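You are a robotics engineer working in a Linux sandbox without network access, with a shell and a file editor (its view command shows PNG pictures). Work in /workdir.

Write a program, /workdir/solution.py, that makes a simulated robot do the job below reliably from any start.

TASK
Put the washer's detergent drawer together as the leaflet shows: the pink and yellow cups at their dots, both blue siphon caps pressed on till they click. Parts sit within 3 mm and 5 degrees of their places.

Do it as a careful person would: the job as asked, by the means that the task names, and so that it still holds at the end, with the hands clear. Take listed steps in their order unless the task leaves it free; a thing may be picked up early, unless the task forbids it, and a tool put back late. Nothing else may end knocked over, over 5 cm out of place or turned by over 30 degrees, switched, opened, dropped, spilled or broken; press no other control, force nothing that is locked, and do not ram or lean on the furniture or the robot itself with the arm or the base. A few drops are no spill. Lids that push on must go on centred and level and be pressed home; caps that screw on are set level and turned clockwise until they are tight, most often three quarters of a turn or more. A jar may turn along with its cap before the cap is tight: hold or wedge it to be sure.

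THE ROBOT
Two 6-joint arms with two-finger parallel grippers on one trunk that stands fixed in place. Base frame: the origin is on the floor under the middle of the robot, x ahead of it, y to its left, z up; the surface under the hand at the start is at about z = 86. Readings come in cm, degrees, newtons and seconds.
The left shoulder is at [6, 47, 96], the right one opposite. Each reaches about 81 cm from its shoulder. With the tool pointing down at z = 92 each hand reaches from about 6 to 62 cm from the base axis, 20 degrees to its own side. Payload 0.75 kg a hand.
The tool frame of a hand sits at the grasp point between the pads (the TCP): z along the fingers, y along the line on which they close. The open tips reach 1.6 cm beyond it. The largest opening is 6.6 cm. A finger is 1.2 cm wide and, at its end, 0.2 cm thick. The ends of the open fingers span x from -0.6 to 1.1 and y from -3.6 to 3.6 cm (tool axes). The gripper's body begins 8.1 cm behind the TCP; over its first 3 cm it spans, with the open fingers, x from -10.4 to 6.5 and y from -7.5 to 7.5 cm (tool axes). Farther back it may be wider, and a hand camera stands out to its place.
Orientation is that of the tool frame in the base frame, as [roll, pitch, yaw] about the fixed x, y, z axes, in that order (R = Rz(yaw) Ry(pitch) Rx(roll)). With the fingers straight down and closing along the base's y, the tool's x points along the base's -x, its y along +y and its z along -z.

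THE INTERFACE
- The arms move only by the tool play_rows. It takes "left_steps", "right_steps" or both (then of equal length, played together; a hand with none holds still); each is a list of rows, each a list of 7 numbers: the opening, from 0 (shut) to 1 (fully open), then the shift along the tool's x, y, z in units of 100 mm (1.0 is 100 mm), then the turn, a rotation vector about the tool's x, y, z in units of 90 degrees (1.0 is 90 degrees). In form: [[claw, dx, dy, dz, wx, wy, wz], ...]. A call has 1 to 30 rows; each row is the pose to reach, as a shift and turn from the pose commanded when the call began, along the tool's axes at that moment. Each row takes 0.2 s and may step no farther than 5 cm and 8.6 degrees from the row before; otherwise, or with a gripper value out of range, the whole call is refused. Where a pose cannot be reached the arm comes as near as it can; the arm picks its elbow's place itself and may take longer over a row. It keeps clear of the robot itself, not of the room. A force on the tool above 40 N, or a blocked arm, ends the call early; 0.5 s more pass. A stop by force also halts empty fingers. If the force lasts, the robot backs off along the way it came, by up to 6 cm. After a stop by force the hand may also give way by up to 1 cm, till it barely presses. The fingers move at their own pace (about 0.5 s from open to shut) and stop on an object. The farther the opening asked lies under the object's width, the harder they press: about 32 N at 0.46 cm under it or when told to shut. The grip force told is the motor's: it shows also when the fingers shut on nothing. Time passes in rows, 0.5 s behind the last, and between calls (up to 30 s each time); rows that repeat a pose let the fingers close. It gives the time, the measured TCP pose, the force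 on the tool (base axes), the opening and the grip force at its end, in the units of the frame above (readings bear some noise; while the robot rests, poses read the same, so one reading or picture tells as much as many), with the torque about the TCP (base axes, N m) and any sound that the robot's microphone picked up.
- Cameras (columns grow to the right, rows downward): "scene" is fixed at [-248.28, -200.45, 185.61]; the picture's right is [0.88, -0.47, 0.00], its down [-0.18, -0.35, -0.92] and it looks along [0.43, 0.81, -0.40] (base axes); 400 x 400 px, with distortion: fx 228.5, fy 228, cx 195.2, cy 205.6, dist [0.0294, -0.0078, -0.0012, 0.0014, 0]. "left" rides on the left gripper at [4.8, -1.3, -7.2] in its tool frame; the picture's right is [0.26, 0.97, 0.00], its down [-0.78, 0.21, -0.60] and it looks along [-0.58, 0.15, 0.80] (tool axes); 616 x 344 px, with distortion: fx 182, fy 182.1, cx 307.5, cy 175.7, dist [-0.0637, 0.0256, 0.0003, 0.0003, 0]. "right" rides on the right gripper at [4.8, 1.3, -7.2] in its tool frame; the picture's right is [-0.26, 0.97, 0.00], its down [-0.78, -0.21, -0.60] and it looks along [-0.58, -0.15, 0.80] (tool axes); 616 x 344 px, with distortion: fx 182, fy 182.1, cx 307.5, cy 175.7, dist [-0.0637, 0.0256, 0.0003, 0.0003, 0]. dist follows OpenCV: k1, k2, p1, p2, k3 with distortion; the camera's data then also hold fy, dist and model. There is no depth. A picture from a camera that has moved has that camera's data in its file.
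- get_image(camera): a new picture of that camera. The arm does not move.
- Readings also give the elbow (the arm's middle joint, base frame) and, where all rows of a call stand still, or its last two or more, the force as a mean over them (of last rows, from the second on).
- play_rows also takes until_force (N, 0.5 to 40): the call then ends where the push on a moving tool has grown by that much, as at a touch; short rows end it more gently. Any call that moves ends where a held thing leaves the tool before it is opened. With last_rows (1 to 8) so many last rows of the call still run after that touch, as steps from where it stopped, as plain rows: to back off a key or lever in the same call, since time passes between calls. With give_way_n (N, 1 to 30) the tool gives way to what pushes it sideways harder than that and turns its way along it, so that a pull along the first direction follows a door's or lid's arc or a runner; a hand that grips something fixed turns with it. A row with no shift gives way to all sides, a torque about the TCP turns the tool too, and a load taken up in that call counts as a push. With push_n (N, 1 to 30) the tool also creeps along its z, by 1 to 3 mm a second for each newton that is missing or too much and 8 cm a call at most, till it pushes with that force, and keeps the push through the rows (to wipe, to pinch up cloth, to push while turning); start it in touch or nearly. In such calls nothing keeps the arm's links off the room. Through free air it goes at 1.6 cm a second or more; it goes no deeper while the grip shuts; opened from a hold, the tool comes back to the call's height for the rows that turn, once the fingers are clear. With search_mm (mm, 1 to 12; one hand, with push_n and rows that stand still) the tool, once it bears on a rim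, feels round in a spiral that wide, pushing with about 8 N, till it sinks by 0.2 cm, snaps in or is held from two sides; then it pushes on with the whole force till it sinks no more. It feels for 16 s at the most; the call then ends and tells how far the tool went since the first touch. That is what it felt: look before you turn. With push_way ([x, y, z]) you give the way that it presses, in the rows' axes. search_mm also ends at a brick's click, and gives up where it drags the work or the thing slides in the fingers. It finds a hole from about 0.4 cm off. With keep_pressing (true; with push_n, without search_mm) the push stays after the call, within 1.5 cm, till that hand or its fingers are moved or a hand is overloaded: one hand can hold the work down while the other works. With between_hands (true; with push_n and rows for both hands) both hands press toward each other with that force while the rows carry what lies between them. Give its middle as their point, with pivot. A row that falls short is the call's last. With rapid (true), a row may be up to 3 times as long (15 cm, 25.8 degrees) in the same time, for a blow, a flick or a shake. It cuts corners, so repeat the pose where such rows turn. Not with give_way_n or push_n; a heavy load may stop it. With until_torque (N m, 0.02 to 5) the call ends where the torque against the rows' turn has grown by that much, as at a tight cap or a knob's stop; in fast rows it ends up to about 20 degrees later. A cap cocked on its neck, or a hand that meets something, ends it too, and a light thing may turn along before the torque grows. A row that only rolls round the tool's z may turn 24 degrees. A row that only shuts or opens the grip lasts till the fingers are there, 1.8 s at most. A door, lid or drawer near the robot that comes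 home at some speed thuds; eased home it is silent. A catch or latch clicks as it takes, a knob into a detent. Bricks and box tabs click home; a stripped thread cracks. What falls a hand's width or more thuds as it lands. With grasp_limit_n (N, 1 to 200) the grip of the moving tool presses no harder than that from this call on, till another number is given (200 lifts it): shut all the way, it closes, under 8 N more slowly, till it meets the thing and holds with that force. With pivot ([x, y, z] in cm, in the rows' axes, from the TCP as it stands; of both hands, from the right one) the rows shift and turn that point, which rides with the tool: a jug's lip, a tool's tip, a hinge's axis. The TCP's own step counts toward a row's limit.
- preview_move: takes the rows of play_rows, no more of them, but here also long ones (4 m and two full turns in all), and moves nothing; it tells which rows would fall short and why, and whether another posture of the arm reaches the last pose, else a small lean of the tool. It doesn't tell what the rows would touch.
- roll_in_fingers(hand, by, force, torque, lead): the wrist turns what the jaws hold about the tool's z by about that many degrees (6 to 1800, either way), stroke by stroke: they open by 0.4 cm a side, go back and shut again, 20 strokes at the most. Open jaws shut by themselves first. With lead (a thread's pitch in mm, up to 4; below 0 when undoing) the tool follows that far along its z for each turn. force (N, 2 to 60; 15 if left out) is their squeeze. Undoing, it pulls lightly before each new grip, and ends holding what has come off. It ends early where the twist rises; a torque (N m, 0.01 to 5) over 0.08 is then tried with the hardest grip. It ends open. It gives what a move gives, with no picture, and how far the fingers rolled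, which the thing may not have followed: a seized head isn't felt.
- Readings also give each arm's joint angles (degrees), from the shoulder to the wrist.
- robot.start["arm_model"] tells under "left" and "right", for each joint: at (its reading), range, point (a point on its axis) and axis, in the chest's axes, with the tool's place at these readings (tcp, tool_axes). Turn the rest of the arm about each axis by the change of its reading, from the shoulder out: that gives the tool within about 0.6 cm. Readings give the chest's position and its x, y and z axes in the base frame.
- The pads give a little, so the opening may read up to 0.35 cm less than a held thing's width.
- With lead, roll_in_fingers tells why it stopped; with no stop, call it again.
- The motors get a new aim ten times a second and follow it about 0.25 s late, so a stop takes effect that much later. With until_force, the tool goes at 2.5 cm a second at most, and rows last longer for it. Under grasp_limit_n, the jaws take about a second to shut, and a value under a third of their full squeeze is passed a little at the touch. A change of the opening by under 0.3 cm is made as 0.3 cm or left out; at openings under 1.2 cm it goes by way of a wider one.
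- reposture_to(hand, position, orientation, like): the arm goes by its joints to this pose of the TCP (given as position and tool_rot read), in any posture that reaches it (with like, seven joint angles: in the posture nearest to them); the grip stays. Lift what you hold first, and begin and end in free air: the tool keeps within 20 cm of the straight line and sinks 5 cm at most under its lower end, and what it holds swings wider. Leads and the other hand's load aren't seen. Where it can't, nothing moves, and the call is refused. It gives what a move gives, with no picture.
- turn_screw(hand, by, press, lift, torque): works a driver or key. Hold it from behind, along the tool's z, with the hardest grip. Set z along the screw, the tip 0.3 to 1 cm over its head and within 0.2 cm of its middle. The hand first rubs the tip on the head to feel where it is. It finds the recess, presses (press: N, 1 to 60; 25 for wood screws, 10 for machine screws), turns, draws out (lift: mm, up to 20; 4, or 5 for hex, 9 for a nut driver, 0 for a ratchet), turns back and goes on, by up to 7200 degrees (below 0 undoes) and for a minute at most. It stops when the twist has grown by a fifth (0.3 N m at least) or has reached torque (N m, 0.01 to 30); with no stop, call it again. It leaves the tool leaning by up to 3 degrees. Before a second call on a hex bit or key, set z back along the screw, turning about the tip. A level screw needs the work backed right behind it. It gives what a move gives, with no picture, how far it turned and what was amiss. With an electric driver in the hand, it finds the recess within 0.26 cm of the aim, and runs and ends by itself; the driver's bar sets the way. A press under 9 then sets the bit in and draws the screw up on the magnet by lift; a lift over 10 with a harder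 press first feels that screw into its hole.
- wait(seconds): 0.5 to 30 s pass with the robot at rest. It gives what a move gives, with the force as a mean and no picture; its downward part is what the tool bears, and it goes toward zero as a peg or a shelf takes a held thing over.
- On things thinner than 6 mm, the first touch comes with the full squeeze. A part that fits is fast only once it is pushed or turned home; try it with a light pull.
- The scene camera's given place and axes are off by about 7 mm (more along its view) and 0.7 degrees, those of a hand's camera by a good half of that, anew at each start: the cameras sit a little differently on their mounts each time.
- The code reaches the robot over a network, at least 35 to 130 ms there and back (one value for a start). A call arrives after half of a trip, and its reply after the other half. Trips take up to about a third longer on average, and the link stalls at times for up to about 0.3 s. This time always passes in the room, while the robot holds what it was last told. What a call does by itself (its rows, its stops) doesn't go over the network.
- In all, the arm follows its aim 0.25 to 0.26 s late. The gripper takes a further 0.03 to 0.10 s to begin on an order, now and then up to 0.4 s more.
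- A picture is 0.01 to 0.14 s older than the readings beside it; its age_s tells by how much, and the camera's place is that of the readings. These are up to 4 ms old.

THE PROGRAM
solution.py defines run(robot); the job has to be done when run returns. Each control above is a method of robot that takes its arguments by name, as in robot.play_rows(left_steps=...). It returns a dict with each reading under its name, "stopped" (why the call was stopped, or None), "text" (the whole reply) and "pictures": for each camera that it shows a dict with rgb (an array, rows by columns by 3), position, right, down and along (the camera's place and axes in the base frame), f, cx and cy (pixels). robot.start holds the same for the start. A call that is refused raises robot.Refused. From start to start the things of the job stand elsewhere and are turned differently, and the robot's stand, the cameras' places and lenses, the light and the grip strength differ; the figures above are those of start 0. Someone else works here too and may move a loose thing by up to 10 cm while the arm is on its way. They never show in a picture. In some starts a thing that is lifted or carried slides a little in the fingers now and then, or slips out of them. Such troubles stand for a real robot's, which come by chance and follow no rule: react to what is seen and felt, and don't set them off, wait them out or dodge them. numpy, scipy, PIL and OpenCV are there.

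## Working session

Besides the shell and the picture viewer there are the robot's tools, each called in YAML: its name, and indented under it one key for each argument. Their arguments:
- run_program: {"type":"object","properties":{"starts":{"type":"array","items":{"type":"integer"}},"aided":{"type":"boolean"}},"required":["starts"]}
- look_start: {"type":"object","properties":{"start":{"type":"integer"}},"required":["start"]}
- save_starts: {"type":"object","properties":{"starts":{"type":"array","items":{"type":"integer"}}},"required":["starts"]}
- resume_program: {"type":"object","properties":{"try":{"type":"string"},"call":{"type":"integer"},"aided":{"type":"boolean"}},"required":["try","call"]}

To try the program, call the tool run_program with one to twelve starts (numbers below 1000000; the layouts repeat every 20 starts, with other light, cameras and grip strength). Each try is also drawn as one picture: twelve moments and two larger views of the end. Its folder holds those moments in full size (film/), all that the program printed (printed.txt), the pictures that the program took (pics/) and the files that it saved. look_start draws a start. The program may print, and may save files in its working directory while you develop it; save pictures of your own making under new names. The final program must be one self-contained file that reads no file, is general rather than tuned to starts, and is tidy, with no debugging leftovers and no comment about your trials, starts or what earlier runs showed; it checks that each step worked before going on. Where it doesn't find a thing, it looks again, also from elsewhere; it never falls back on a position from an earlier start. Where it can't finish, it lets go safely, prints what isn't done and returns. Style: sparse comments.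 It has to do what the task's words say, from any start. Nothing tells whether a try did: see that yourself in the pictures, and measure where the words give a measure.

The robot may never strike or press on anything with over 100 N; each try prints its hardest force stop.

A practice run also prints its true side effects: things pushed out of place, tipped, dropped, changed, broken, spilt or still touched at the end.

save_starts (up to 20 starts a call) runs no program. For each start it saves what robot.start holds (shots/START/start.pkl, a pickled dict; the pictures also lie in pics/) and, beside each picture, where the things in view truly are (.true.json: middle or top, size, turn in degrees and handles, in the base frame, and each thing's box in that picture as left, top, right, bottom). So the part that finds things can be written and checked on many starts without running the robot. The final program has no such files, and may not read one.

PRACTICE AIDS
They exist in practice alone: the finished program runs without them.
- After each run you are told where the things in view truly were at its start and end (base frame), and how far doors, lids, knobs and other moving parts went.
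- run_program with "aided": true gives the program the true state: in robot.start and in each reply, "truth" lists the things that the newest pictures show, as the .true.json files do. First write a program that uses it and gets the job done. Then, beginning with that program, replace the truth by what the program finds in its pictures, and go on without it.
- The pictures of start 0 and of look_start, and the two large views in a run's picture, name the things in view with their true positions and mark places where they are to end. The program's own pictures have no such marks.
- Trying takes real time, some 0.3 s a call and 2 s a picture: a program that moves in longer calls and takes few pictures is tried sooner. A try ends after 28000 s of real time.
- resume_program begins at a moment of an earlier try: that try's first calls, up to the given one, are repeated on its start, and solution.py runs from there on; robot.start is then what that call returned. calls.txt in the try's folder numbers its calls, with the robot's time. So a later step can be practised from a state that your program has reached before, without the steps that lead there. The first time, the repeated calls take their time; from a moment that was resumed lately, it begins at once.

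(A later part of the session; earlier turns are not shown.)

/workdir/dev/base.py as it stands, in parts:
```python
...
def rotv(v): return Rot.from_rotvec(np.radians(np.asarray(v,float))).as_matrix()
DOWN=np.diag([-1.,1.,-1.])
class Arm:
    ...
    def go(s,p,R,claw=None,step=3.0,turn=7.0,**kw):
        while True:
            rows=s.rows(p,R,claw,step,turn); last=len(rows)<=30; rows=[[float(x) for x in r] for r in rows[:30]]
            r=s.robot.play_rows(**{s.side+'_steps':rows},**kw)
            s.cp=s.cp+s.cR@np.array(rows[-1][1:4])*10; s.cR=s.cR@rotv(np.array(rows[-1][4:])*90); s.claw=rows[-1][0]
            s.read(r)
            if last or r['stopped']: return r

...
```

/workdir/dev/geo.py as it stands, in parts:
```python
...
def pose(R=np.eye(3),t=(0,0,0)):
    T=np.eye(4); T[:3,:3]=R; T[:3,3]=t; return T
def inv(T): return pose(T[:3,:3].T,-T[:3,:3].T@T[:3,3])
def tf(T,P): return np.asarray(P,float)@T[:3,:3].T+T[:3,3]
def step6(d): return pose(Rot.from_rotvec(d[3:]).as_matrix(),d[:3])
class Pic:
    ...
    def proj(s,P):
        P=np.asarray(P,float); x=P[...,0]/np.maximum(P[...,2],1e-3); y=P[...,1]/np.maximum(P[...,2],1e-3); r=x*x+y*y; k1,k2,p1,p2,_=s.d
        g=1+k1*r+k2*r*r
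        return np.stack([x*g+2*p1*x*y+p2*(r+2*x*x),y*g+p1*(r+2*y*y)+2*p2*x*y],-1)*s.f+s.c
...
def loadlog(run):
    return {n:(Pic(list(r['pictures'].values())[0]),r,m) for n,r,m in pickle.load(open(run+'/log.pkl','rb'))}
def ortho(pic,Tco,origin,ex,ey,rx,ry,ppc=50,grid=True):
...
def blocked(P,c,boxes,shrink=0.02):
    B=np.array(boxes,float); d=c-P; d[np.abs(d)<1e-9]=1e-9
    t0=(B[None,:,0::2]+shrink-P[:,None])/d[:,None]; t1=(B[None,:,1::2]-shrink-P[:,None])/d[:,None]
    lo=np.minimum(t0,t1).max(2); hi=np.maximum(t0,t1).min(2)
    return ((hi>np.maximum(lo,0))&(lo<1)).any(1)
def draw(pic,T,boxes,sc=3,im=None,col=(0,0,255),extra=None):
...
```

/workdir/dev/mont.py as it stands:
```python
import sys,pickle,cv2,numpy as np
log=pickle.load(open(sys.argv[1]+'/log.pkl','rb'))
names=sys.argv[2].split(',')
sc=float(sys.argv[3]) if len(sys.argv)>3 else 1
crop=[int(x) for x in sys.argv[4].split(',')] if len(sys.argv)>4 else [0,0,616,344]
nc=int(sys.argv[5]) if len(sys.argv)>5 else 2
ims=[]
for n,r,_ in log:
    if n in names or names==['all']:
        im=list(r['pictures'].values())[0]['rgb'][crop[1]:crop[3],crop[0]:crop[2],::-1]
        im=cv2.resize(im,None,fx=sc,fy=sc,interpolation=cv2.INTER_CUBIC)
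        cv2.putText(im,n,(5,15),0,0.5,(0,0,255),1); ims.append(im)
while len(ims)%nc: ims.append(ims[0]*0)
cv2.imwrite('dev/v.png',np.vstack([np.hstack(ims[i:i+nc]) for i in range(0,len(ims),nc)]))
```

View /workdir/dev/v.png

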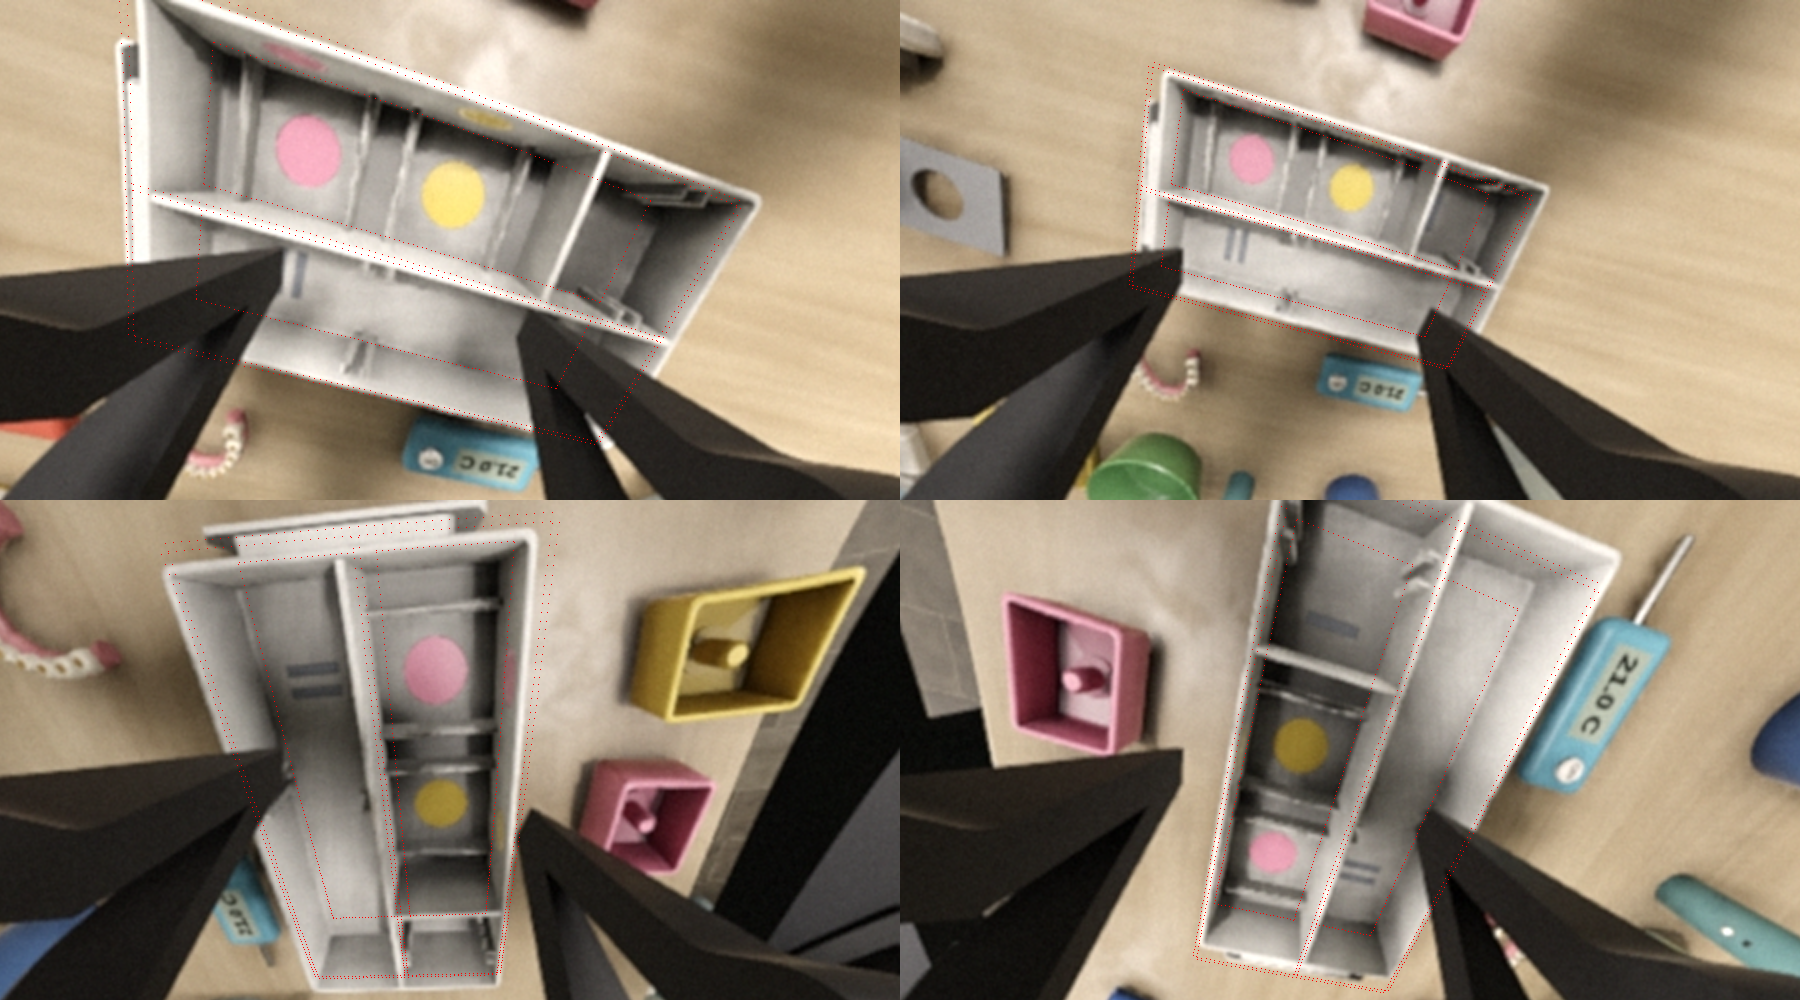

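```bash
cd /workdir; cat > dev/bundle.py <<'EOF'
from geo import *
from scipy.optimize import least_squares
def samples(boxes,gap=0.25,concave=False):
    B=np.array(boxes,float); out=[]
    def inside(P): return ((P[:,None]>B[None,:,0::2])&(P[:,None]<B[None,:,1::2])).all(2).any(1)
    for bi,b in enumerate(B):
        for a in range(3):
            i,j=(a+1)%3,(a+2)%3; L=b[2*a+1]-b[2*a]
            if L<0.6: continue
            n=max(1,int(L/gap)); t=(0.15+(L-0.3)*(np.arange(n)+.5)/n)/L
            for si in (0,1):
                for sj in (0,1):
                    F=np.zeros((n,3)); F[:,a]=t; F[:,i]=si; F[:,j]=sj
                    P=b[0::2]+F*(b[1::2]-b[0::2])
                    n1=np.eye(3)[i]*(2*si-1); n2=np.eye(3)[j]*(2*sj-1); e=0.03
                    ok=~(inside(P+e*(n1-n2))|inside(P+e*(n2-n1))|inside(P+e*(n1+n2)))
                    for f in F[ok]: out.append(np.r_[f,np.eye(3)[a],n1,n2,bi])
    return np.array(out)
def pts(boxes,S):
    B=np.array(boxes,float)[S[:,12].astype(int)]
    return B[:,0::2]+S[:,:3]*(B[:,1::2]-B[:,0::2])
def prep(pic):
    if not hasattr(pic,'f32'):
        pic.f32=cv2.GaussianBlur(pic.rgb.astype(np.float32),(0,0),0.6)
        g=cv2.GaussianBlur(pic.rgb.max(2),(0,0),1.5)
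        m=(g<62).astype(np.uint8); n,lab=cv2.connectedComponents(m)
        keep=np.unique(lab[-30:]); keep=keep[keep>0]
        m=np.isin(lab,keep).astype(np.uint8); m[:100]=0
        pic.fing=cv2.dilate(m,np.ones((7,7),np.uint8))
def profile(pic,uv,n,R,img=None):
    img=pic.f32 if img is None else img
    s=np.arange(-R,R+.01,0.25); t=np.c_[-n[:,1],n[:,0]]; acc=0
    for k in (-1.5,0,1.5):
        q=(uv[:,None]+s[None,:,None]*n[:,None]+k*t[:,None]).astype(np.float32)
        acc=acc+cv2.remap(img,q[...,0],q[...,1],cv2.INTER_CUBIC)
    return s,acc/3
def match(pic,T,P,D,R,pol=None,img=None,thr=4):
    prep(pic)
    uv=pic.proj(tf(T,P)); t=pic.proj(tf(T,P+0.05*D))-uv; L=np.linalg.norm(t,axis=1); t/=L[:,None]+1e-9; n=np.c_[-t[:,1],t[:,0]]
    if pol is not None:
        sg=np.sign(((pic.proj(tf(T,P+0.03*pol))-uv)*n).sum(1)); n=n*np.where(sg==0,1,sg)[:,None]
    ok=(uv[:,0]>4)&(uv[:,0]<611)&(uv[:,1]>4)&(uv[:,1]<339)&(L>0.1)&(tf(T,P)[:,2]>2)
    iu=np.clip(uv,0,[615,343]).astype(int); ok&=pic.fing[iu[:,1],iu[:,0]]==0
    s,pr=profile(pic,uv,n,R+1,img)
    if pr.ndim==2: pr=pr[...,None]
    g=(pr[:,4:]-pr[:,:-4]); s=s[2:-2]
    m=np.linalg.norm(g,axis=2)
    if pol is not None:
        has=np.abs(pol).sum(1)>0; m[has]=g[has][:,:,-1]*1.7
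    pk=(m[:,1:-1]>=m[:,:-2])&(m[:,1:-1]>m[:,2:]); sc=np.where(pk,m[:,1:-1],0)*np.exp(-.5*(s[1:-1]/(R*.6))**2)
    k=sc.argmax(1)+1; i=np.arange(len(k)); a,b,c=m[i,k-1],m[i,k],m[i,k+1]
    off=s[k]+0.25*0.5*(a-c)/np.minimum(a-2*b+c,-1e-6)
    ok&=sc.max(1)>thr
    return ok,uv+off[:,None]*n,n,np.minimum(b/25,1)
def bevel(P,S,c,r):
    n1,n2,D=S[:,6:9],S[:,9:12],S[:,3:6]
    ax=P-r*(n1+n2); v=c-P; v-=D*(v*D).sum(1)[:,None]; v/=np.linalg.norm(v,axis=1)[:,None]
    f1=(v*n1).sum(1); f2=(v*n2).sum(1); m=np.cross(D,v); m*=np.sign((m*(n1+n2)).sum(1))[:,None]
    m=np.where(((f1>0)&(f2>0))[:,None],(n1+n2)*.7071,m)
    return ax+r*m
def bundle(views,Ts,model,par,free,sched=(8,5,3,2,2),r=0.05,top=True,verbose=True,prior=None,noedge=(),occ=None):
    par=dict(par)
    for it,R in enumerate(sched):
        M=model(par); S=samples(M['boxes']); S=S[~np.isin(S[:,12],noedge)]; obs=[]
        def allpts(M,c):
            P=bevel(pts(M['boxes'],S),S,c,r); D=S[:,3:6]
            a=np.linspace(0,2*np.pi,40,endpoint=False)[:,None]
            for (cc,e1,e2,rad) in M.get('circles',[]):
                P=np.vstack([P,cc+rad*(np.cos(a)*e1+np.sin(a)*e2)]); D=np.vstack([D,-np.sin(a)*e1+np.cos(a)*e2])
            return P,D
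        for pic,T in zip(views,Ts):
            c=inv(T)[:3,3]; P,D=allpts(M,c); P0=P.copy(); P0[:len(S)]=pts(M['boxes'],S)
            vis=~blocked(P0,c,M['boxes']+M.get('occ',[]),0.01)
            pol=np.zeros_like(P)
            if top:
                pol[:len(S)]=np.where(S[:,8:9]>.5,-S[:,9:12],0)+np.where(S[:,11:12]>.5,-S[:,6:9],0)
            ok,q,n,w=match(pic,T,P,D,R,pol); ok&=vis
            obs.append((ok,q[ok],n[ok],w[ok],c))
        fr=free if it>=min(2,len(sched)-1) else []
        def res(x):
            p=dict(par); p.update(zip(fr,x[:len(fr)])); M=model(p); out=[]
            for k,(pic,T,(ok,q,n,w,c)) in enumerate(zip(views,Ts,obs)):
                d=x[len(fr)+6*k:][:6]; P=allpts(M,c)[0][ok]
                out.append(((pic.proj(tf(T@step6(d),P))-q)*n).sum(1)*np.sqrt(w))
                out.append(d*np.array([.5,.5,.5,5,5,5]))
            out.append((x[:len(fr)]-np.array([par[k] for k in fr]))*3)
            return np.concatenate(out)
        x0=np.r_[[par[k] for k in fr],np.zeros(6*len(views))]
        sol=least_squares(res,x0,loss='cauchy',f_scale=max(0.4,R/6),max_nfev=12,x_scale=np.r_[[.1]*len(fr),[.1,.1,.1,.01,.01,.01]*len(views)]); x=sol.x
        par.update(zip(fr,x)); Ts=[T@step6(x[len(fr)+6*k:][:6]) for k,T in enumerate(Ts)]
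        if verbose: print(R,'med',np.median(np.abs(sol.fun)).round(3),[int(o[0].sum()) for o in obs],{k:round(float(par[k]),3) for k in fr})
    return par,Ts
EOF
cat > dev/t1.py <<'EOF'
from bundle import *
log=loadlog('runs/005_start0')
W=pose(rotv([0,0,88]),[48.5,22.6,86])
X,Y,Z=np.eye(3)
def model(p):
    w=p['w']; x0=p['x0']; x1=11.45; H=5.2
    return dict(boxes=[[x0,x1,-6,-6+w,0,H],[x0,x1,6-w,6,0,H],[x0,x0+w,-6,6,0,H],[x1-w,x1,-6,6,0,H],[x0,x1,p['yd']-w/2,p['yd']+w/2,0,p['hd']],
      [p['xc']-w/2,p['xc']+w/2,p['yd'],6,0,p['hc']]],occ=[[x0,x1,-6,6,0,0.2]],
      circles=[(np.array([p['xp'],p['yp'],p['zf']]),X,Y,p['rd']),(np.array([p['xy'],p['yp'],p['zf']]),X,Y,p['rd'])])
par=dict(w=.2,x0=-10.4,yd=-0.1,hd=5.2,hc=5.2,xc=5.2,xp=-5.9,xy=0.4,yp=2.9,zf=.25,rd=1.4)
names=['sh-7','sh0','sh7','shhi','shend1','shend2','shend3','shend4','shside','shback','shback2']
views=[log[n][0] for n in names]
par,Ts=bundle(views,[inv(p.T)@W for p in views],model,par,list(par),sched=(14,10,7,5,3,2,2))
pickle.dump((names,Ts,par),open('dev/sh.pkl','wb'))
ims=[]
for n,p,T in zip(names,views,Ts):
    E=inv(p.T)@W@inv(T); print(n,'cam err: t',(W@inv(T))[:3,3]-p.T[:3,3],'rot',Rot.from_matrix((W@inv(T))[:3,:3]@p.T[:3,:3].T).as_rotvec(degrees=True))
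    im=draw(p,T,model(par)['boxes'],sc=2)
    ims.append(im[:500,200:1100])
cv2.imwrite('dev/v.png',np.vstack([np.hstack([ims[1],ims[3]]),np.hstack([ims[10],ims[6]])]))
EOF
time python3 dev/t1.py | cut -c1-600
```

```text
14 med 0.905 [727, 681, 635, 749, 589, 874, 733, 473, 797, 445, 789] {}
10 med 0.781 [733, 687, 637, 754, 683, 878, 730, 459, 776, 438, 778] {}
7 med 0.28 [732, 690, 622, 756, 630, 874, 717, 458, 743, 438, 759] {'w': 0.327, 'x0': -10.709, 'yd': -0.192, 'hd': 5.127, 'hc': 5.215, 'xc': 5.054, 'xp': -6.224, 'xy': 0.784, 'yp': 2.846, 'zf': 0.31, 'rd': 1.452}
5 med 0.251 [715, 681, 620, 750, 618, 861, 711, 451, 741, 438, 757] {'w': 0.326, 'x0': -10.7, 'yd': -0.197, 'hd': 5.101, 'hc': 5.211, 'xc': 5.057, 'xp': -6.231, 'xy': 0.82, 'yp': 2.825, 'zf': 0.334, 'rd': 1.473}
3 med 0.22 [693, 651, 609, 746, 600, 824, 696, 448, 685, 435, 739] {'w': 0.325, 'x0': -10.675, 'yd': -0.197, 'hd': 5.094, 'hc': 5.214, 'xc': 5.06, 'xp': -6.215, 'xy': 0.822, 'yp': 2.822, 'zf': 0.362, 'rd': 1.471}
2 med 0.202 [681, 647, 580, 712, 583, 785, 694, 429, 640, 432, 713] {'w': 0.323, 'x0': -10.66, 'yd': -0.197, 'hd': 5.089, 'hc': 5.217, 'xc': 5.063, 'xp': -6.207, 'xy': 0.824, 'yp': 2.822, 'zf': 0.381, 'rd': 1.468}
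2 med 0.201 [681, 647, 581, 705, 581, 782, 691, 424, 639, 431, 711] {'w': 0.323, 'x0': -10.658, 'yd': -0.195, 'hd': 5.093, 'hc': 5.219, 'xc': 5.064, 'xp': -6.207, 'xy': 0.825, 'yp': 2.823, 'zf': 0.382, 'rd': 1.467}
sh-7 cam err: t [0.2045229  0.58002037 0.23809738] rot [-3.35096465  0.03182506 -1.65828123]
sh0 cam err: t [-0.00504899  0.68232726  0.06552717] rot [-3.39493811 -0.12798612 -0.90917137]
sh7 cam err: t [ 0.03608576  0.33072505 -0.08865891] rot [-1.91275302 -0.47483101 -0.49432122]
shhi cam err: t [0.02017604 0.87191726 0.28886122] rot [-3.59707449 -0.6182129  -1.72538239]
shend1 cam err: t [ 0.39740408  0.44080411 -0.21072048] rot [-2.98067493 -0.33927462 -0.54709654]
shend2 cam err: t [ 0.43728856  0.2110252  -0.00886416] rot [-2.06183705 -1.40862294  0.17643832]
shend3 cam err: t [ 0.390514    0.32448624 -0.38411666] rot [-3.22627153  0.77888636 -0.9553871 ]
shend4 cam err: t [ 0.40667677  0.45761675 -0.32245558] rot [-3.4457387   1.09109216 -1.27862189]
shside cam err: t [0.02871665 0.57431094 0.16065394] rot [-2.78417059  0.6594745  -0.70062957]
shback cam err: t [-0.35944518  0.29648481  0.1807139 ] rot [-2.46543825 -0.58029053 -0.63836624]
shback2 cam err: t [-0.4196602   0.32179475  0.22996545] rot [-2.81867781  0.10558054 -0.96960245]
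real	0m40.541s
user	0m50.602s
sys	0m0.544s
```

```bash
cd /workdir; cat > dev/t2.py <<'EOF'
from bundle import *
log=loadlog('runs/005_start0')
names,Ts,par=pickle.load(open('dev/sh.pkl','rb')); T=dict(zip(names,Ts))
X,Y,Z=np.eye(3)
for n in names: print(n,inv(T[n])[:3,3].round(1))
a=[ortho(log[n][0],T[n],[0,0,z],X,Y,(-12.5,12.5),(-6.5,6.5),36) for n,z in (('sh0',5.2),('sh7',5.2),('sh-7',0.3),('sh7',0.3),('shback2',5.2),('shend3',0.3))]
cv2.imwrite('dev/v.png',np.vstack([np.hstack(a[i:i+2]) for i in (0,2,4)]))
EOF
time python3 dev/t2.py | cut -c1-600
```

```text
sh-7 [-7.9  2.3 20.3]
sh0 [-0.9  2.6 19.2]
sh7 [ 5.7  2.7 19.2]
shhi [-1.1  3.  27.7]
shend1 [13.9  5.6 18.4]
shend2 [18.5  3.7 16.2]
shend3 [ 5.8  3.9 20.5]
shend4 [-2.1  3.4 20.7]
shside [-1.3 10.  17.3]
shback [ 1.1  2.8 19.4]
shback2 [-8.6  2.3 19.4]
real	0m1.310s
user	0m1.583s
sys	0m0.205s
```

View /workdir/dev/v.png

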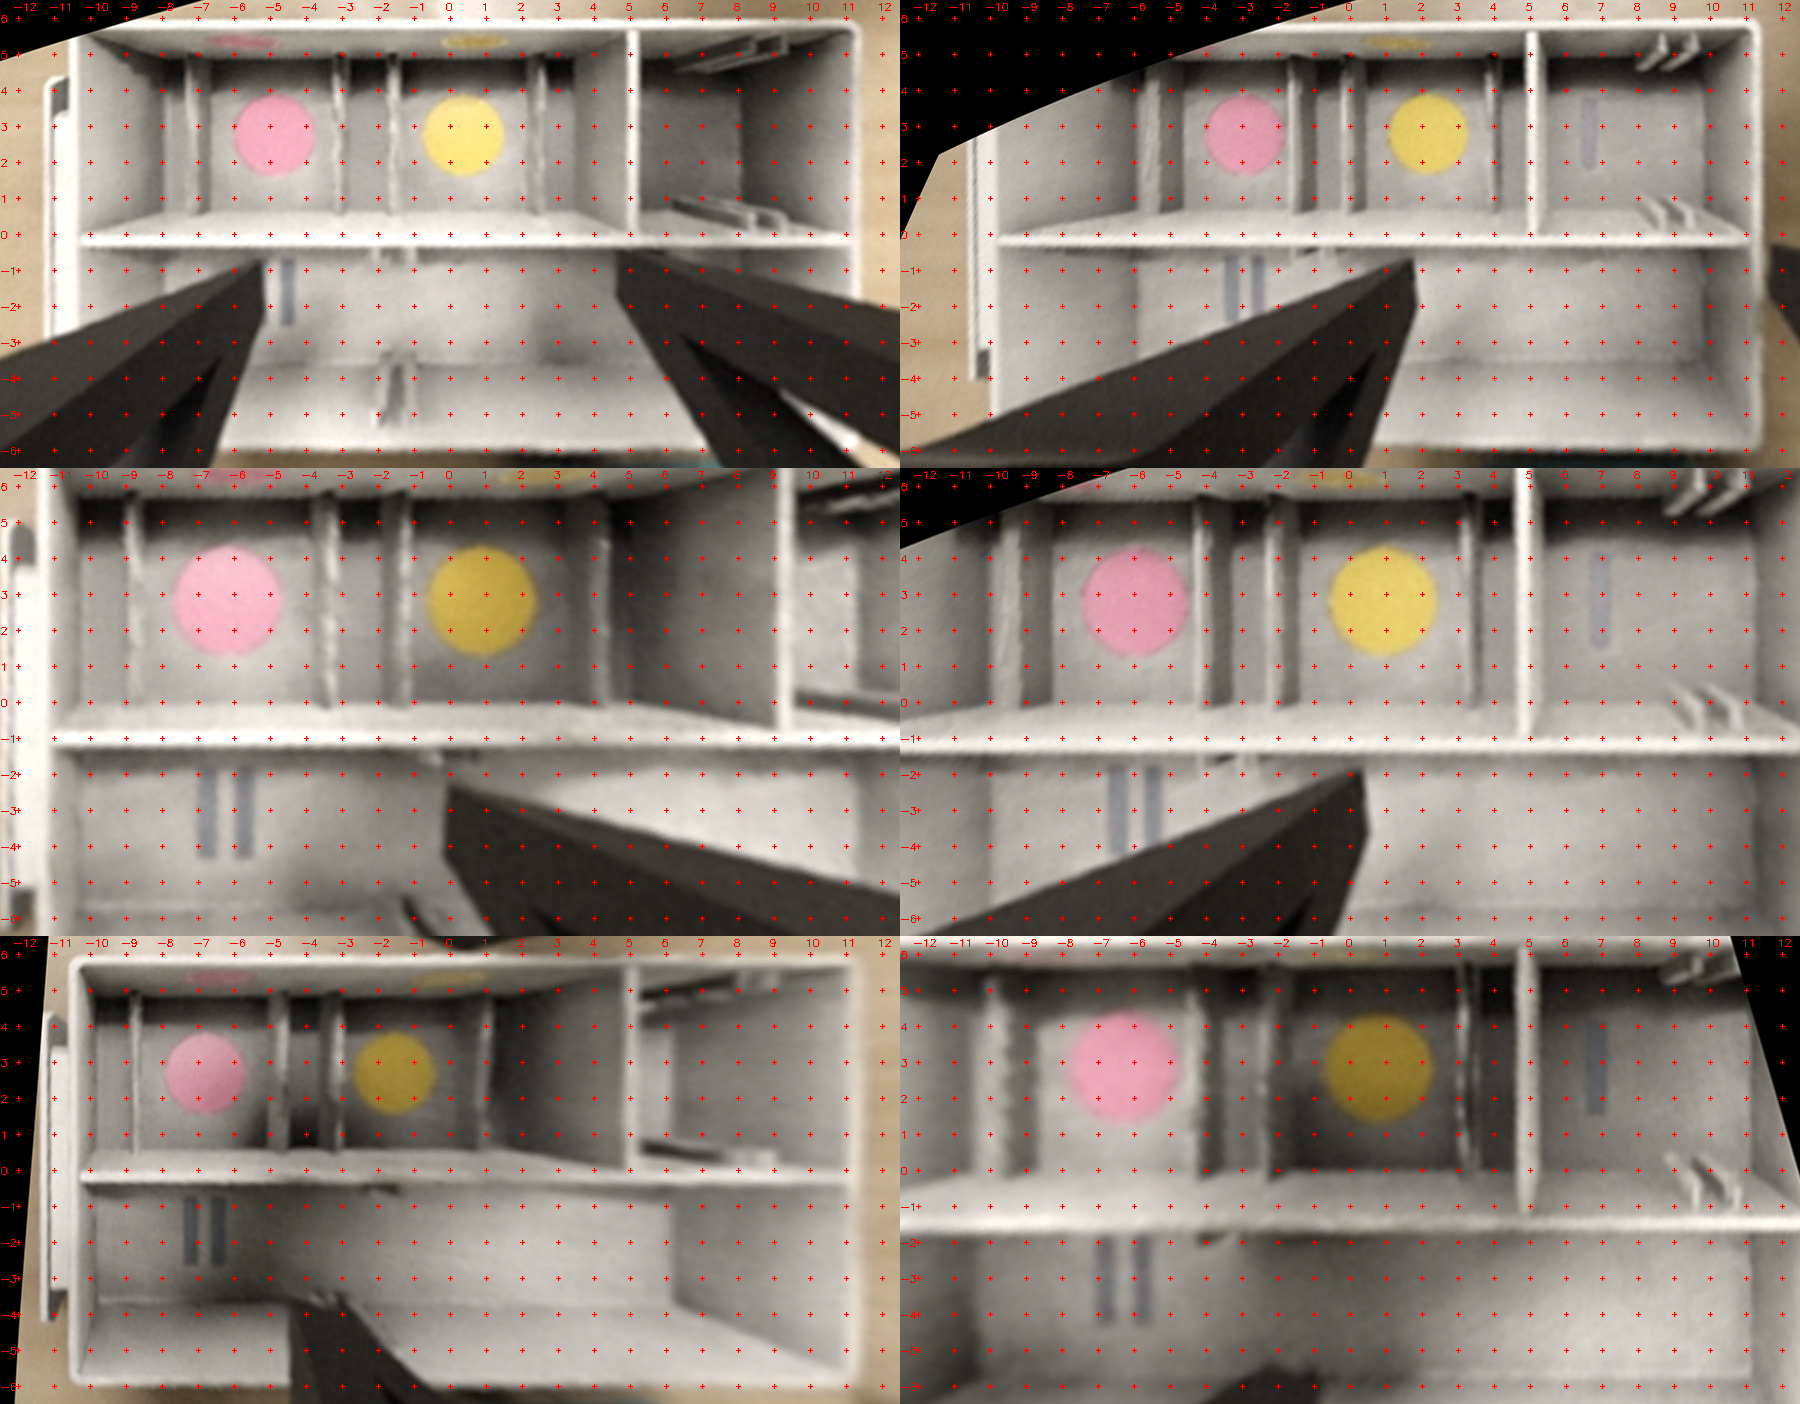

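```bash
cd /workdir; cat > dev/e1.py <<'EOF'
def run(robot):
    L=Arm(robot,'left'); R=Arm(robot,'right')
    log=[]
    T={}
    for t in robot.start['truth']: T.setdefault(t['name'],t)
    def snap(a,name):
        r=robot.get_image(camera=a.side); log.append((name,r,a.r))
        print(name, a.p, a.r[a.side+'_tool_rot'], a.r[a.side+'_joint angles'],a.r['stopped'])
    def rep(a,s):
        print(s,a.cp.round(2),a.p,a.r[a.side+'_tool_rot'],a.r[a.side+'_width'],a.r[a.side+'_grip_force'],a.r[a.side+'_wrist_force'],a.r['stopped'],[l for l in a.r['text'].split('\n') if 'sound' in l or 'hear' in l])
    def tool(yaw,tilt): return rotv([0,0,yaw])@rotv([0,-tilt,0])@DOWN
    def pick(a,p,Rt,op=0.6):
        p=np.array(p,float)
        a.go(p+[0,0,8],Rt,claw=op); snap(a,'pre%d'%len(log)); a.go(p,Rt,step=1.5); rep(a,'at')
        a.go(a.cp+(p-a.p),Rt); rep(a,'at')
        a.go(a.cp,Rt,claw=0); rep(a,'shut'); snap(a,'grip%d'%len(log)); q=a.cp.copy(); a.go(a.cp+[0,0,9],Rt,step=1.5); rep(a,'up'); snap(a,'held%d'%len(log)); return q
    def put(a,q,Rt):
        a.go(q+[0,0,9],Rt); a.go(q,Rt,step=1.5); a.go(q,Rt,claw=.6); a.go(q+[0,0,10],Rt); rep(a,'put')
    sh=np.array(T['detergent drawer shell']['centre'])
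    R.go([26,-20,110],DOWN)
    for nm,p,yaw,tilt in (('a',sh+[0,17,8],-90,30),('b',sh+[0,16,4],-90,45),('c',sh+[-5,16,4],-60,45),('d',sh+[-8,11.5,5],0,35),('e',sh+[-3,11.5,5],0,0),('f',sh+[0,11,5],-90,0),
            ('g',sh+[-6,2,5],0,30),('h',sh+[-2,2,5],0,10),('i',sh+[1,2,4.5],0,-10),('j',sh+[0,-8,5],0,25),('k',sh+[3,-8,5],0,10)):
        L.go(p,tool(yaw,tilt)); snap(L,nm)
    L.go([32,24,104],tool(0,0)); L.go([32,24,102],tool(-90,45));  L.go([32,20,100],tool(-90,90))
    c=T['cup cover']; Rt=tool(c['yaw']+90,30)
    q=pick(R,np.array(c['centre'])+[0,0.5,1.2],Rt)
    R.go([36,-4,106],tool(0,0)); L.go([35,11,100],tool(-90,90)); snap(L,'cov1')
    R.go([36,-2,106],tool(90,0)); L.go([35,8,100],tool(-90,90)); snap(L,'cov2')
    L.go([35,8,104],tool(-90,80)); snap(L,'cov3')
    L.go([35,8,107],tool(-90,60)); snap(L,'cov4')
    L.go([32,20,100],tool(-90,90)); R.go([40,-6,102],Rt); put(R,q,Rt)
    c=T['front panel']; Rt=tool(c['yaw']+90,10)
    R.go([40,-10,103],Rt)
    q=pick(R,np.array(c['centre'])+[-0.5,0,3.2],Rt)
    R.go([36,-2,108],tool(0,0)); L.go([35,7,101],tool(-90,90)); snap(L,'pan1')
    L.go([35,7,105],tool(-90,60)); snap(L,'pan2')
    L.go([32,16,101],tool(-90,80))
    R.go([36,-4,108],tool(70,0)); L.go([35,9,101],tool(-90,90)); snap(L,'pan3')
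    R.go([36,-4,108],tool(90,0)); L.go([34,9,103],tool(-90,70)); snap(L,'pan4')
    R.go([36,-4,108],tool(110,0));  snap(L,'pan5')
    L.go([32,20,100],tool(-90,90)); R.go([40,-6,104],Rt); put(R,q,Rt)
    c=T['strainer plate']; Rt=tool(c['yaw']+90,0)
    R.go([36,-6,104],Rt)
    q=pick(R,np.array(c['centre'])+[0,0,3.0],Rt,0.5)
    R.go([36,-2,108],tool(0,0)); L.go([35,5,102],tool(-90,80)); snap(L,'str1')
    R.go([36,-2,108],tool(90,0)); L.go([35,8,102],tool(-90,80)); snap(L,'str2')
    L.go([32,20,100],tool(-90,90)); R.go([36,-6,104],Rt); put(R,q,Rt)
    pickle.dump(log,open('log.pkl','wb'))
EOF
cat dev/base.py dev/e1.py > solution.py
```

```text
(no output)
```

run_program:
  starts: [11]
  aided: true

```text
start 11: the program ran to its end; ended at 122 s after 100 calls; force stops 1, the hardest at 53 N; side effects: none; picture: runs/006_start11/film.png
truly, at the start (base frame, cm): detergent drawer shell middle [49.0, 20.0, 88.6], turned -90.0 degrees; softener cup middle [36.0, 27.1, 87.7], turned -81.0 degrees; bleach cup middle [36.8, 19.0, 87.7], turned -110.0 degrees; liquid gate middle [36.1, -1.5, 89.4], turned -86.0 degrees; strainer plate middle [36.5, -6.1, 89.4], turned -86.0 degrees; cup cover middle [50.3, -7.7, 87.2], turned -90.0 degrees; front panel middle [43.1, -8.9, 89.5], turned -1.0 degrees; siphon cap middle [41.0, 3.6, 86.9], turned -18.0 degrees; siphon cap middle [29.3, 12.4, 86.9], turned -122.0 degrees; drying block middle [36.3, -3.8, 86.8], turned -86.0 degrees; bath thermometer middle [60.0, 35.6, 86.8], turned -90.0 degrees; denture middle [63.8, 17.2, 86.7], turned -75.0 degrees; brush head middle [73.8, 25.0, 107.5], turned to -0.0 degrees (shut 0.0, open 360.0); water jug middle [63.6, 50.2, 94.0], turned -150.0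 degrees; battery tester middle [62.0, 4.0, 87.9], turned -90.0 degrees; electric toothbrush middle [75.0, 25.0, 97.2], turned -90.0 degrees
truly, at the end (base frame, cm): detergent drawer shell middle [49.4, 11.8, 88.6], turned -89.0 degrees; liquid gate middle [36.1, -1.5, 89.4], turned -86.0 degrees; strainer plate middle [36.5, -6.1, 89.4], turned -86.0 degrees; cup cover middle [39.0, -19.7, 87.2], turned -175.0 degrees; front panel middle [45.2, -8.8, 89.5], turned 8.0 degrees; siphon cap middle [41.0, 3.6, 86.9], turned -18.0 degrees; drying block middle [36.3, -3.8, 86.8], turned -86.0 degrees; battery tester middle [62.0, 4.0, 87.9], turned -90.0 degrees; top middle right bench drawer middle [49.0, 13.4, 71.1], slid to 0.0 (shut 0.0, open 36.8); wet hairbrush middle [62.1, -25.8, 87.6], turned -81.0 degrees; dosing cup middle [69.0, -13.0, 88.0], turned -90.0 degrees; detergent drawer leaflet middle [47.2, -46.7, 99.3], turned -98.0 degrees; top right bench drawer middle [49.0, -34.9, 71.1], slid to 0.0 (shut 0.0, open 36.8); wet nail brush middle [71.0, -27.0, 87.3], turned -98.0 degrees; rechargeable battery middle [73.5, 1.7, 88.8], turned -113.0 degrees; rechargeable battery middle [73.5, 4.9, 88.8], turned -101.0 degrees
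truly, parts that move: brush head turns from 0 (shut) to 360 (open) degrees: -0 at the start, -0 to -0 on the way, -0 at the end; thermometer button slides from 0 (shut) to 4 (open) mm: -0 at the start, -0 to -0 on the way, -0 at the end; top middle right bench drawer slides from 0 (shut) to 368 (open) mm: 0 at the start, 0 to 0 on the way, 0 at the end; toothbrush button slides from 0 (shut) to 4 (open) mm: -0 at the start, -0 to -0 on the way, -0 at the end; top right bench drawer slides from 0 (shut) to 368 (open) mm: 0 at the start, 0 to 0 on the way, 0 at the end; next dose button slides from 0 (shut) to 4 (open) mm: -0 at the start, -0 to -0 on the way, -0 at the end
7.1, -126.3] None
cov4 [ 35.09   8.2  105.97] [-178.1, 59.4, 91.9] [36.5, 3.6, 0.0, 104.7, 65.0, 50.0, -87.8] None
put [50.53 -7.6  97.73] [ 35.54 -18.9  101.36] [176.7, 29.7, 109.3] 3.99 0.1 [-0.9, -0.1, -1.2] None []
pre18 [ 31.08 -11.67 105.09] [179.7, 13.6, -159.6] [58.3, 6.9, 0.0, 84.2, -8.2, 78.1, 38.8] None
at [42.6 -8.9 92.7] [ 31.5  -11.41  98.02] [178.9, 14.4, -159.1] 3.99 0.1 [-0.4, 0.9, 0.9] None []
at [53.7  -6.39 87.38] [ 37.95 -19.98  92.34] [178.6, 14.1, -158.9] 3.95 0.0 [-1.1, 3.3, 2.6] None []
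shut [53.7  -6.39 87.38] [ 38.3  -20.61  92.29] [179.0, 13.9, -159.5] 0.0 25.9 [0.7, 0.2, 0.1] None []
grip19 [ 38.3  -20.61  92.29] [179.0, 13.9, -159.5] [41.1, 8.1, 0.0, 108.0, -5.1, 50.7, 23.3] None
up [53.7  -6.39 96.38] [ 37.64 -21.27 100.09] [179.5, 12.5, -159.7] 0.0 25.5 [0.1, -0.3, -1.1] None []
held20 [ 37.64 -21.27 100.09] [179.5, 12.5, -159.7] [41.0, 2.6, 0.0, 99.2, -4.2, 66.5, 21.9] None
pan1 [ 34.81   7.18 101.03] [129.8, 89.2, 39.5] [34.4, 16.8, 0.0, 119.7, 115.8, 66.8, -142.4] None
pan2 [ 35.1    7.06 104.05] [-178.8, 59.2, 91.0] [38.0, 6.1, 0.0, 105.3, 67.1, 47.6, -91.0] None
pan3 [ 35.05   9.04 100.95] [175.0, 89.2, 85.1] [31.8, 15.6, 0.0, 121.7, 114.0, 68.4, -141.9] None
pan4 [ 34.2    9.05 102.21] [-178.3, 69.3, 91.7] [34.3, 5.5, 0.0, 116.7, 88.5, 50.7, -114.7] None
pan5 [ 34.2    9.05 102.21] [-178.3, 69.3, 91.7] [34.3, 5.5, 0.0, 116.7, 88.5, 50.7, -114.7] None
put [53.7  -6.39 97.38] [ 41.45 -22.87 100.02] [-179.1, 13.5, -148.1] 3.99 0.0 [-0.8, -0.5, -1.1] None []
pre26 [ 32.51  -7.94 103.11] [175.9, 1.8, 126.8] [57.1, 20.4, 0.0, 67.6, -3.0, 88.7, 110.2] None
at [36.5 -6.1 92.4] [33.05 -7.84 96.33] [174.7, 1.2, 127.0] 3.29 0.2 [-0.2, -0.5, 1.4] None []
at [39.95 -4.36 88.47] [36.88 -9.63 92.51] [174.7, 1.3, 126.4] 3.29 0.2 [-0.7, 1.0, 0.9] None []
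shut [39.95 -4.36 88.47] [36.87 -9.62 92.42] [174.8, 1.3, 126.4] 0.0 25.9 [-0.7, -0.6, 0.9] None []
grip27 [36.87 -9.62 92.42] [174.8, 1.3, 126.4] [51.5, 24.9, 0.0, 81.4, -2.7, 69.0, 105.9] None
up [39.95 -4.36 97.47] [ 36.19 -10.28  99.77] [176.8, 1.9, 125.9] 0.0 25.6 [0.7, -0.1, -1.6] None []
held28 [ 36.19 -10.28  99.77] [176.8, 1.9, 125.9] [51.7, 21.8, 0.0, 71.9, -2.6, 83.7, 105.9] None
str1 [ 34.74   5.21 102.17] [178.1, 79.7, 87.9] [37.6, 12.8, 0.0, 114.5, 105.8, 54.2, -129.4] None
str2 [ 35.14   7.61 101.72] [-178.1, 79.4, 91.9] [34.1, 11.6, 0.0, 117.3, 103.9, 57.0, -129.4] None
put [39.95 -4.36 98.47] [ 36.11 -10.4  100.86] [176.8, 1.7, 125.9] 3.99 0.0 [0.2, 0.0, -0.3] None []
```

```bash
cd /workdir; head -30 runs/006_start11/printed.txt | cut -c1-220;  python3 dev/mont.py runs/006_start11 a,b,c,d,e,f,g,h,i,j,k 1.5 130,0,480,240 3
```

```text
a [48.63 36.8  96.61] [-179.4, 30.2, 90.5] [0.2, 16.4, 0.0, 91.5, 31.4, 74.8, -98.7] None
b [49.06 35.79 93.02] [179.3, 45.0, 89.2] [-3.9, 22.1, 0.0, 96.6, 47.7, 72.6, -114.2] None
c [44.22 36.14 92.42] [-179.3, 45.2, 119.9] [-2.8, 4.2, 0.0, 125.0, 61.3, 46.5, -105.9] None
d [40.76 31.72 93.56] [-179.6, 34.7, -179.8] [33.0, -6.0, 0.0, 129.3, -35.8, 31.5, 59.8] None
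e [45.71 31.46 93.55] [-179.9, 0.1, 179.8] [21.3, 16.4, 0.0, 92.2, 0.1, 71.3, 21.1] None
f [48.67 30.85 93.54] [-179.7, 0.0, 90.2] [20.7, 22.1, 0.0, 83.4, 0.1, 74.8, -69.2] None
g [43.17 22.07 93.65] [-179.9, 29.9, -179.9] [42.5, 8.4, 0.0, 109.1, -29.3, 43.4, 60.7] None
h [46.65 22.13 93.56] [179.7, 10.2, -179.8] [33.9, 20.5, 0.0, 86.6, -6.5, 64.8, 36.5] None
i [49.79 21.93 93.07] [179.8, -10.0, -179.8] [28.0, 39.5, 0.0, 55.6, 4.6, 93.9, 28.1] None
j [49.29 12.22 93.24] [179.5, 24.3, 180.0] [44.9, 30.7, 0.0, 73.4, -19.9, 60.1, 52.5] None
k [52.01 12.07 93.64] [179.6, 10.1, -179.9] [39.5, 44.0, 0.0, 46.3, -6.7, 82.3, 40.0] None
pre11 [49.7  -7.17 96.44] [179.8, 29.1, -179.6] [49.4, 35.9, 0.0, 59.7, -23.5, 66.2, 55.1] None
at [50.3 -7.2 88.4] [50.07 -6.8  89.07] [178.9, 29.9, 179.9] 3.99 0.2 [-0.4, 0.0, 3.0] None []
at [50.53 -7.6  87.73] [50.31 -6.71 89.01] [178.7, 30.8, -179.6] 4.03 0.8 [-1.4, 0.9, 9.8] None []
shut [50.53 -7.6  87.73] [50.59 -6.95 89.1 ] [178.6, 31.1, 179.9] 1.08 32.7 [0.1, 1.1, 8.8] None []
grip12 [50.59 -6.95 89.1 ] [178.6, 31.1, 179.9] [49.1, 39.7, 0.0, 67.8, -27.8, 53.3, 61.8] None
up [50.53 -7.6  96.73] [50.13 -7.58 94.87] [-178.6, 28.6, -179.3] 1.08 33.4 [1.4, 0.4, -1.2] None []
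held13 [50.13 -7.58 94.87] [-178.6, 28.6, -179.3] [49.0, 37.4, 0.0, 59.9, -24.1, 65.9, 55.3] None
cov1 [ 34.78  11.18 100.01] [120.5, 89.4, 30.3] [28.8, 15.6, 0.0, 124.9, 112.6, 71.9, -144.6] None
cov2 [34.99  8.25 99.98] [127.8, 89.3, 37.7] [32.9, 17.8, 0.0, 121.1, 115.7, 68.7, -144.2] None
cov3 [ 35.18   8.21 103.09] [-175.6, 79.5, 94.6] [33.3, 9.5, 0.0, 117.2, 102.2, 57.1, -126.3] None
cov4 [ 35.09   8.2  105.97] [-178.1, 59.4, 91.9] [36.5, 3.6, 0.0, 104.7, 65.0, 50.0, -87.8] None
put [50.53 -7.6  97.73] [ 35.54 -18.9  101.36] [176.7, 29.7, 109.3] 3.99 0.1 [-0.9, -0.1, -1.2] None []
pre18 [ 31.08 -11.67 105.09] [179.7, 13.6, -159.6] [58.3, 6.9, 0.0, 84.2, -8.2, 78.1, 38.8] None
at [42.6 -8.9 92.7] [ 31.5  -11.41  98.02] [178.9, 14.4, -159.1] 3.99 0.1 [-0.4, 0.9, 0.9] None []
at [53.7  -6.39 87.38] [ 37.95 -19.98  92.34] [178.6, 14.1, -158.9] 3.95 0.0 [-1.1, 3.3, 2.6] None []
shut [53.7  -6.39 87.38] [ 38.3  -20.61  92.29] [179.0, 13.9, -159.5] 0.0 25.9 [0.7, 0.2, 0.1] None []
grip19 [ 38.3  -20.61  92.29] [179.0, 13.9, -159.5] [41.1, 8.1, 0.0, 108.0, -5.1, 50.7, 23.3] None
up [53.7  -6.39 96.38] [ 37.64 -21.27 100.09] [179.5, 12.5, -159.7] 0.0 25.5 [0.1, -0.3, -1.1] None []
held20 [ 37.64 -21.27 100.09] [179.5, 12.5, -159.7] [41.0, 2.6, 0.0, 99.2, -4.2, 66.5, 21.9] None
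```

View /workdir/dev/v.png

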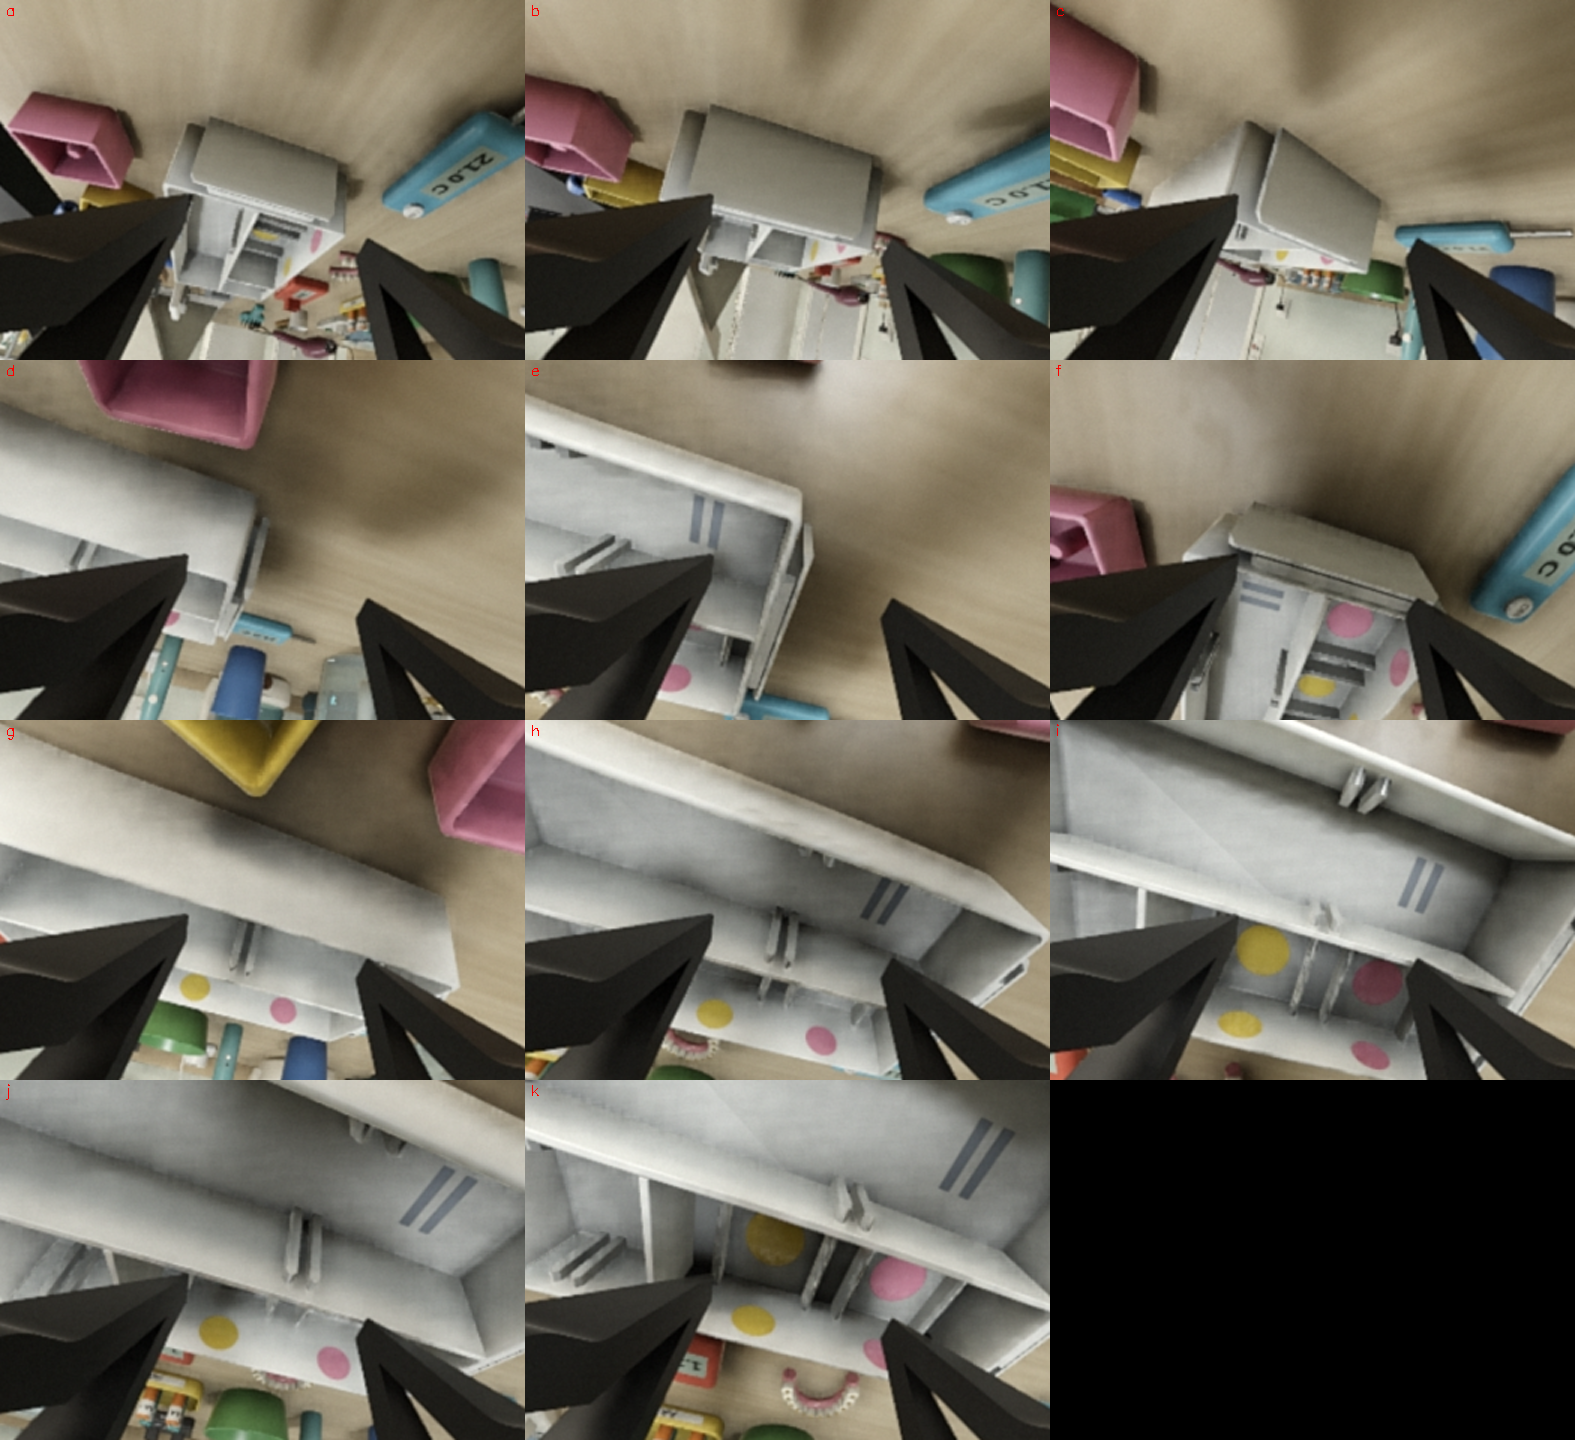

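```bash
cd /workdir; python3 dev/mont.py runs/006_start11 pre11,grip12,held13,cov1,cov2,cov3,cov4,pre18,pan1 1.4 100,0,520,280 3; grep -n . runs/006_start11/calls.txt | sed -n 36,50p
```

```text
36:36 43.3 s play_rows
37:37 43.3 s get_image
38:38 44.8 s play_rows
39:39 45.9 s play_rows
40:40 45.9 s get_image
41:41 46.9 s play_rows
42:42 46.9 s get_image
43:43 48.1 s play_rows
44:44 48.1 s get_image
45:45 49.7 s play_rows
46:46 53.1 s play_rows
47:47 54.4 s play_rows
48:48 56.3 s play_rows
49:49 57.3 s play_rows
50:50 58.6 s play_rows
```

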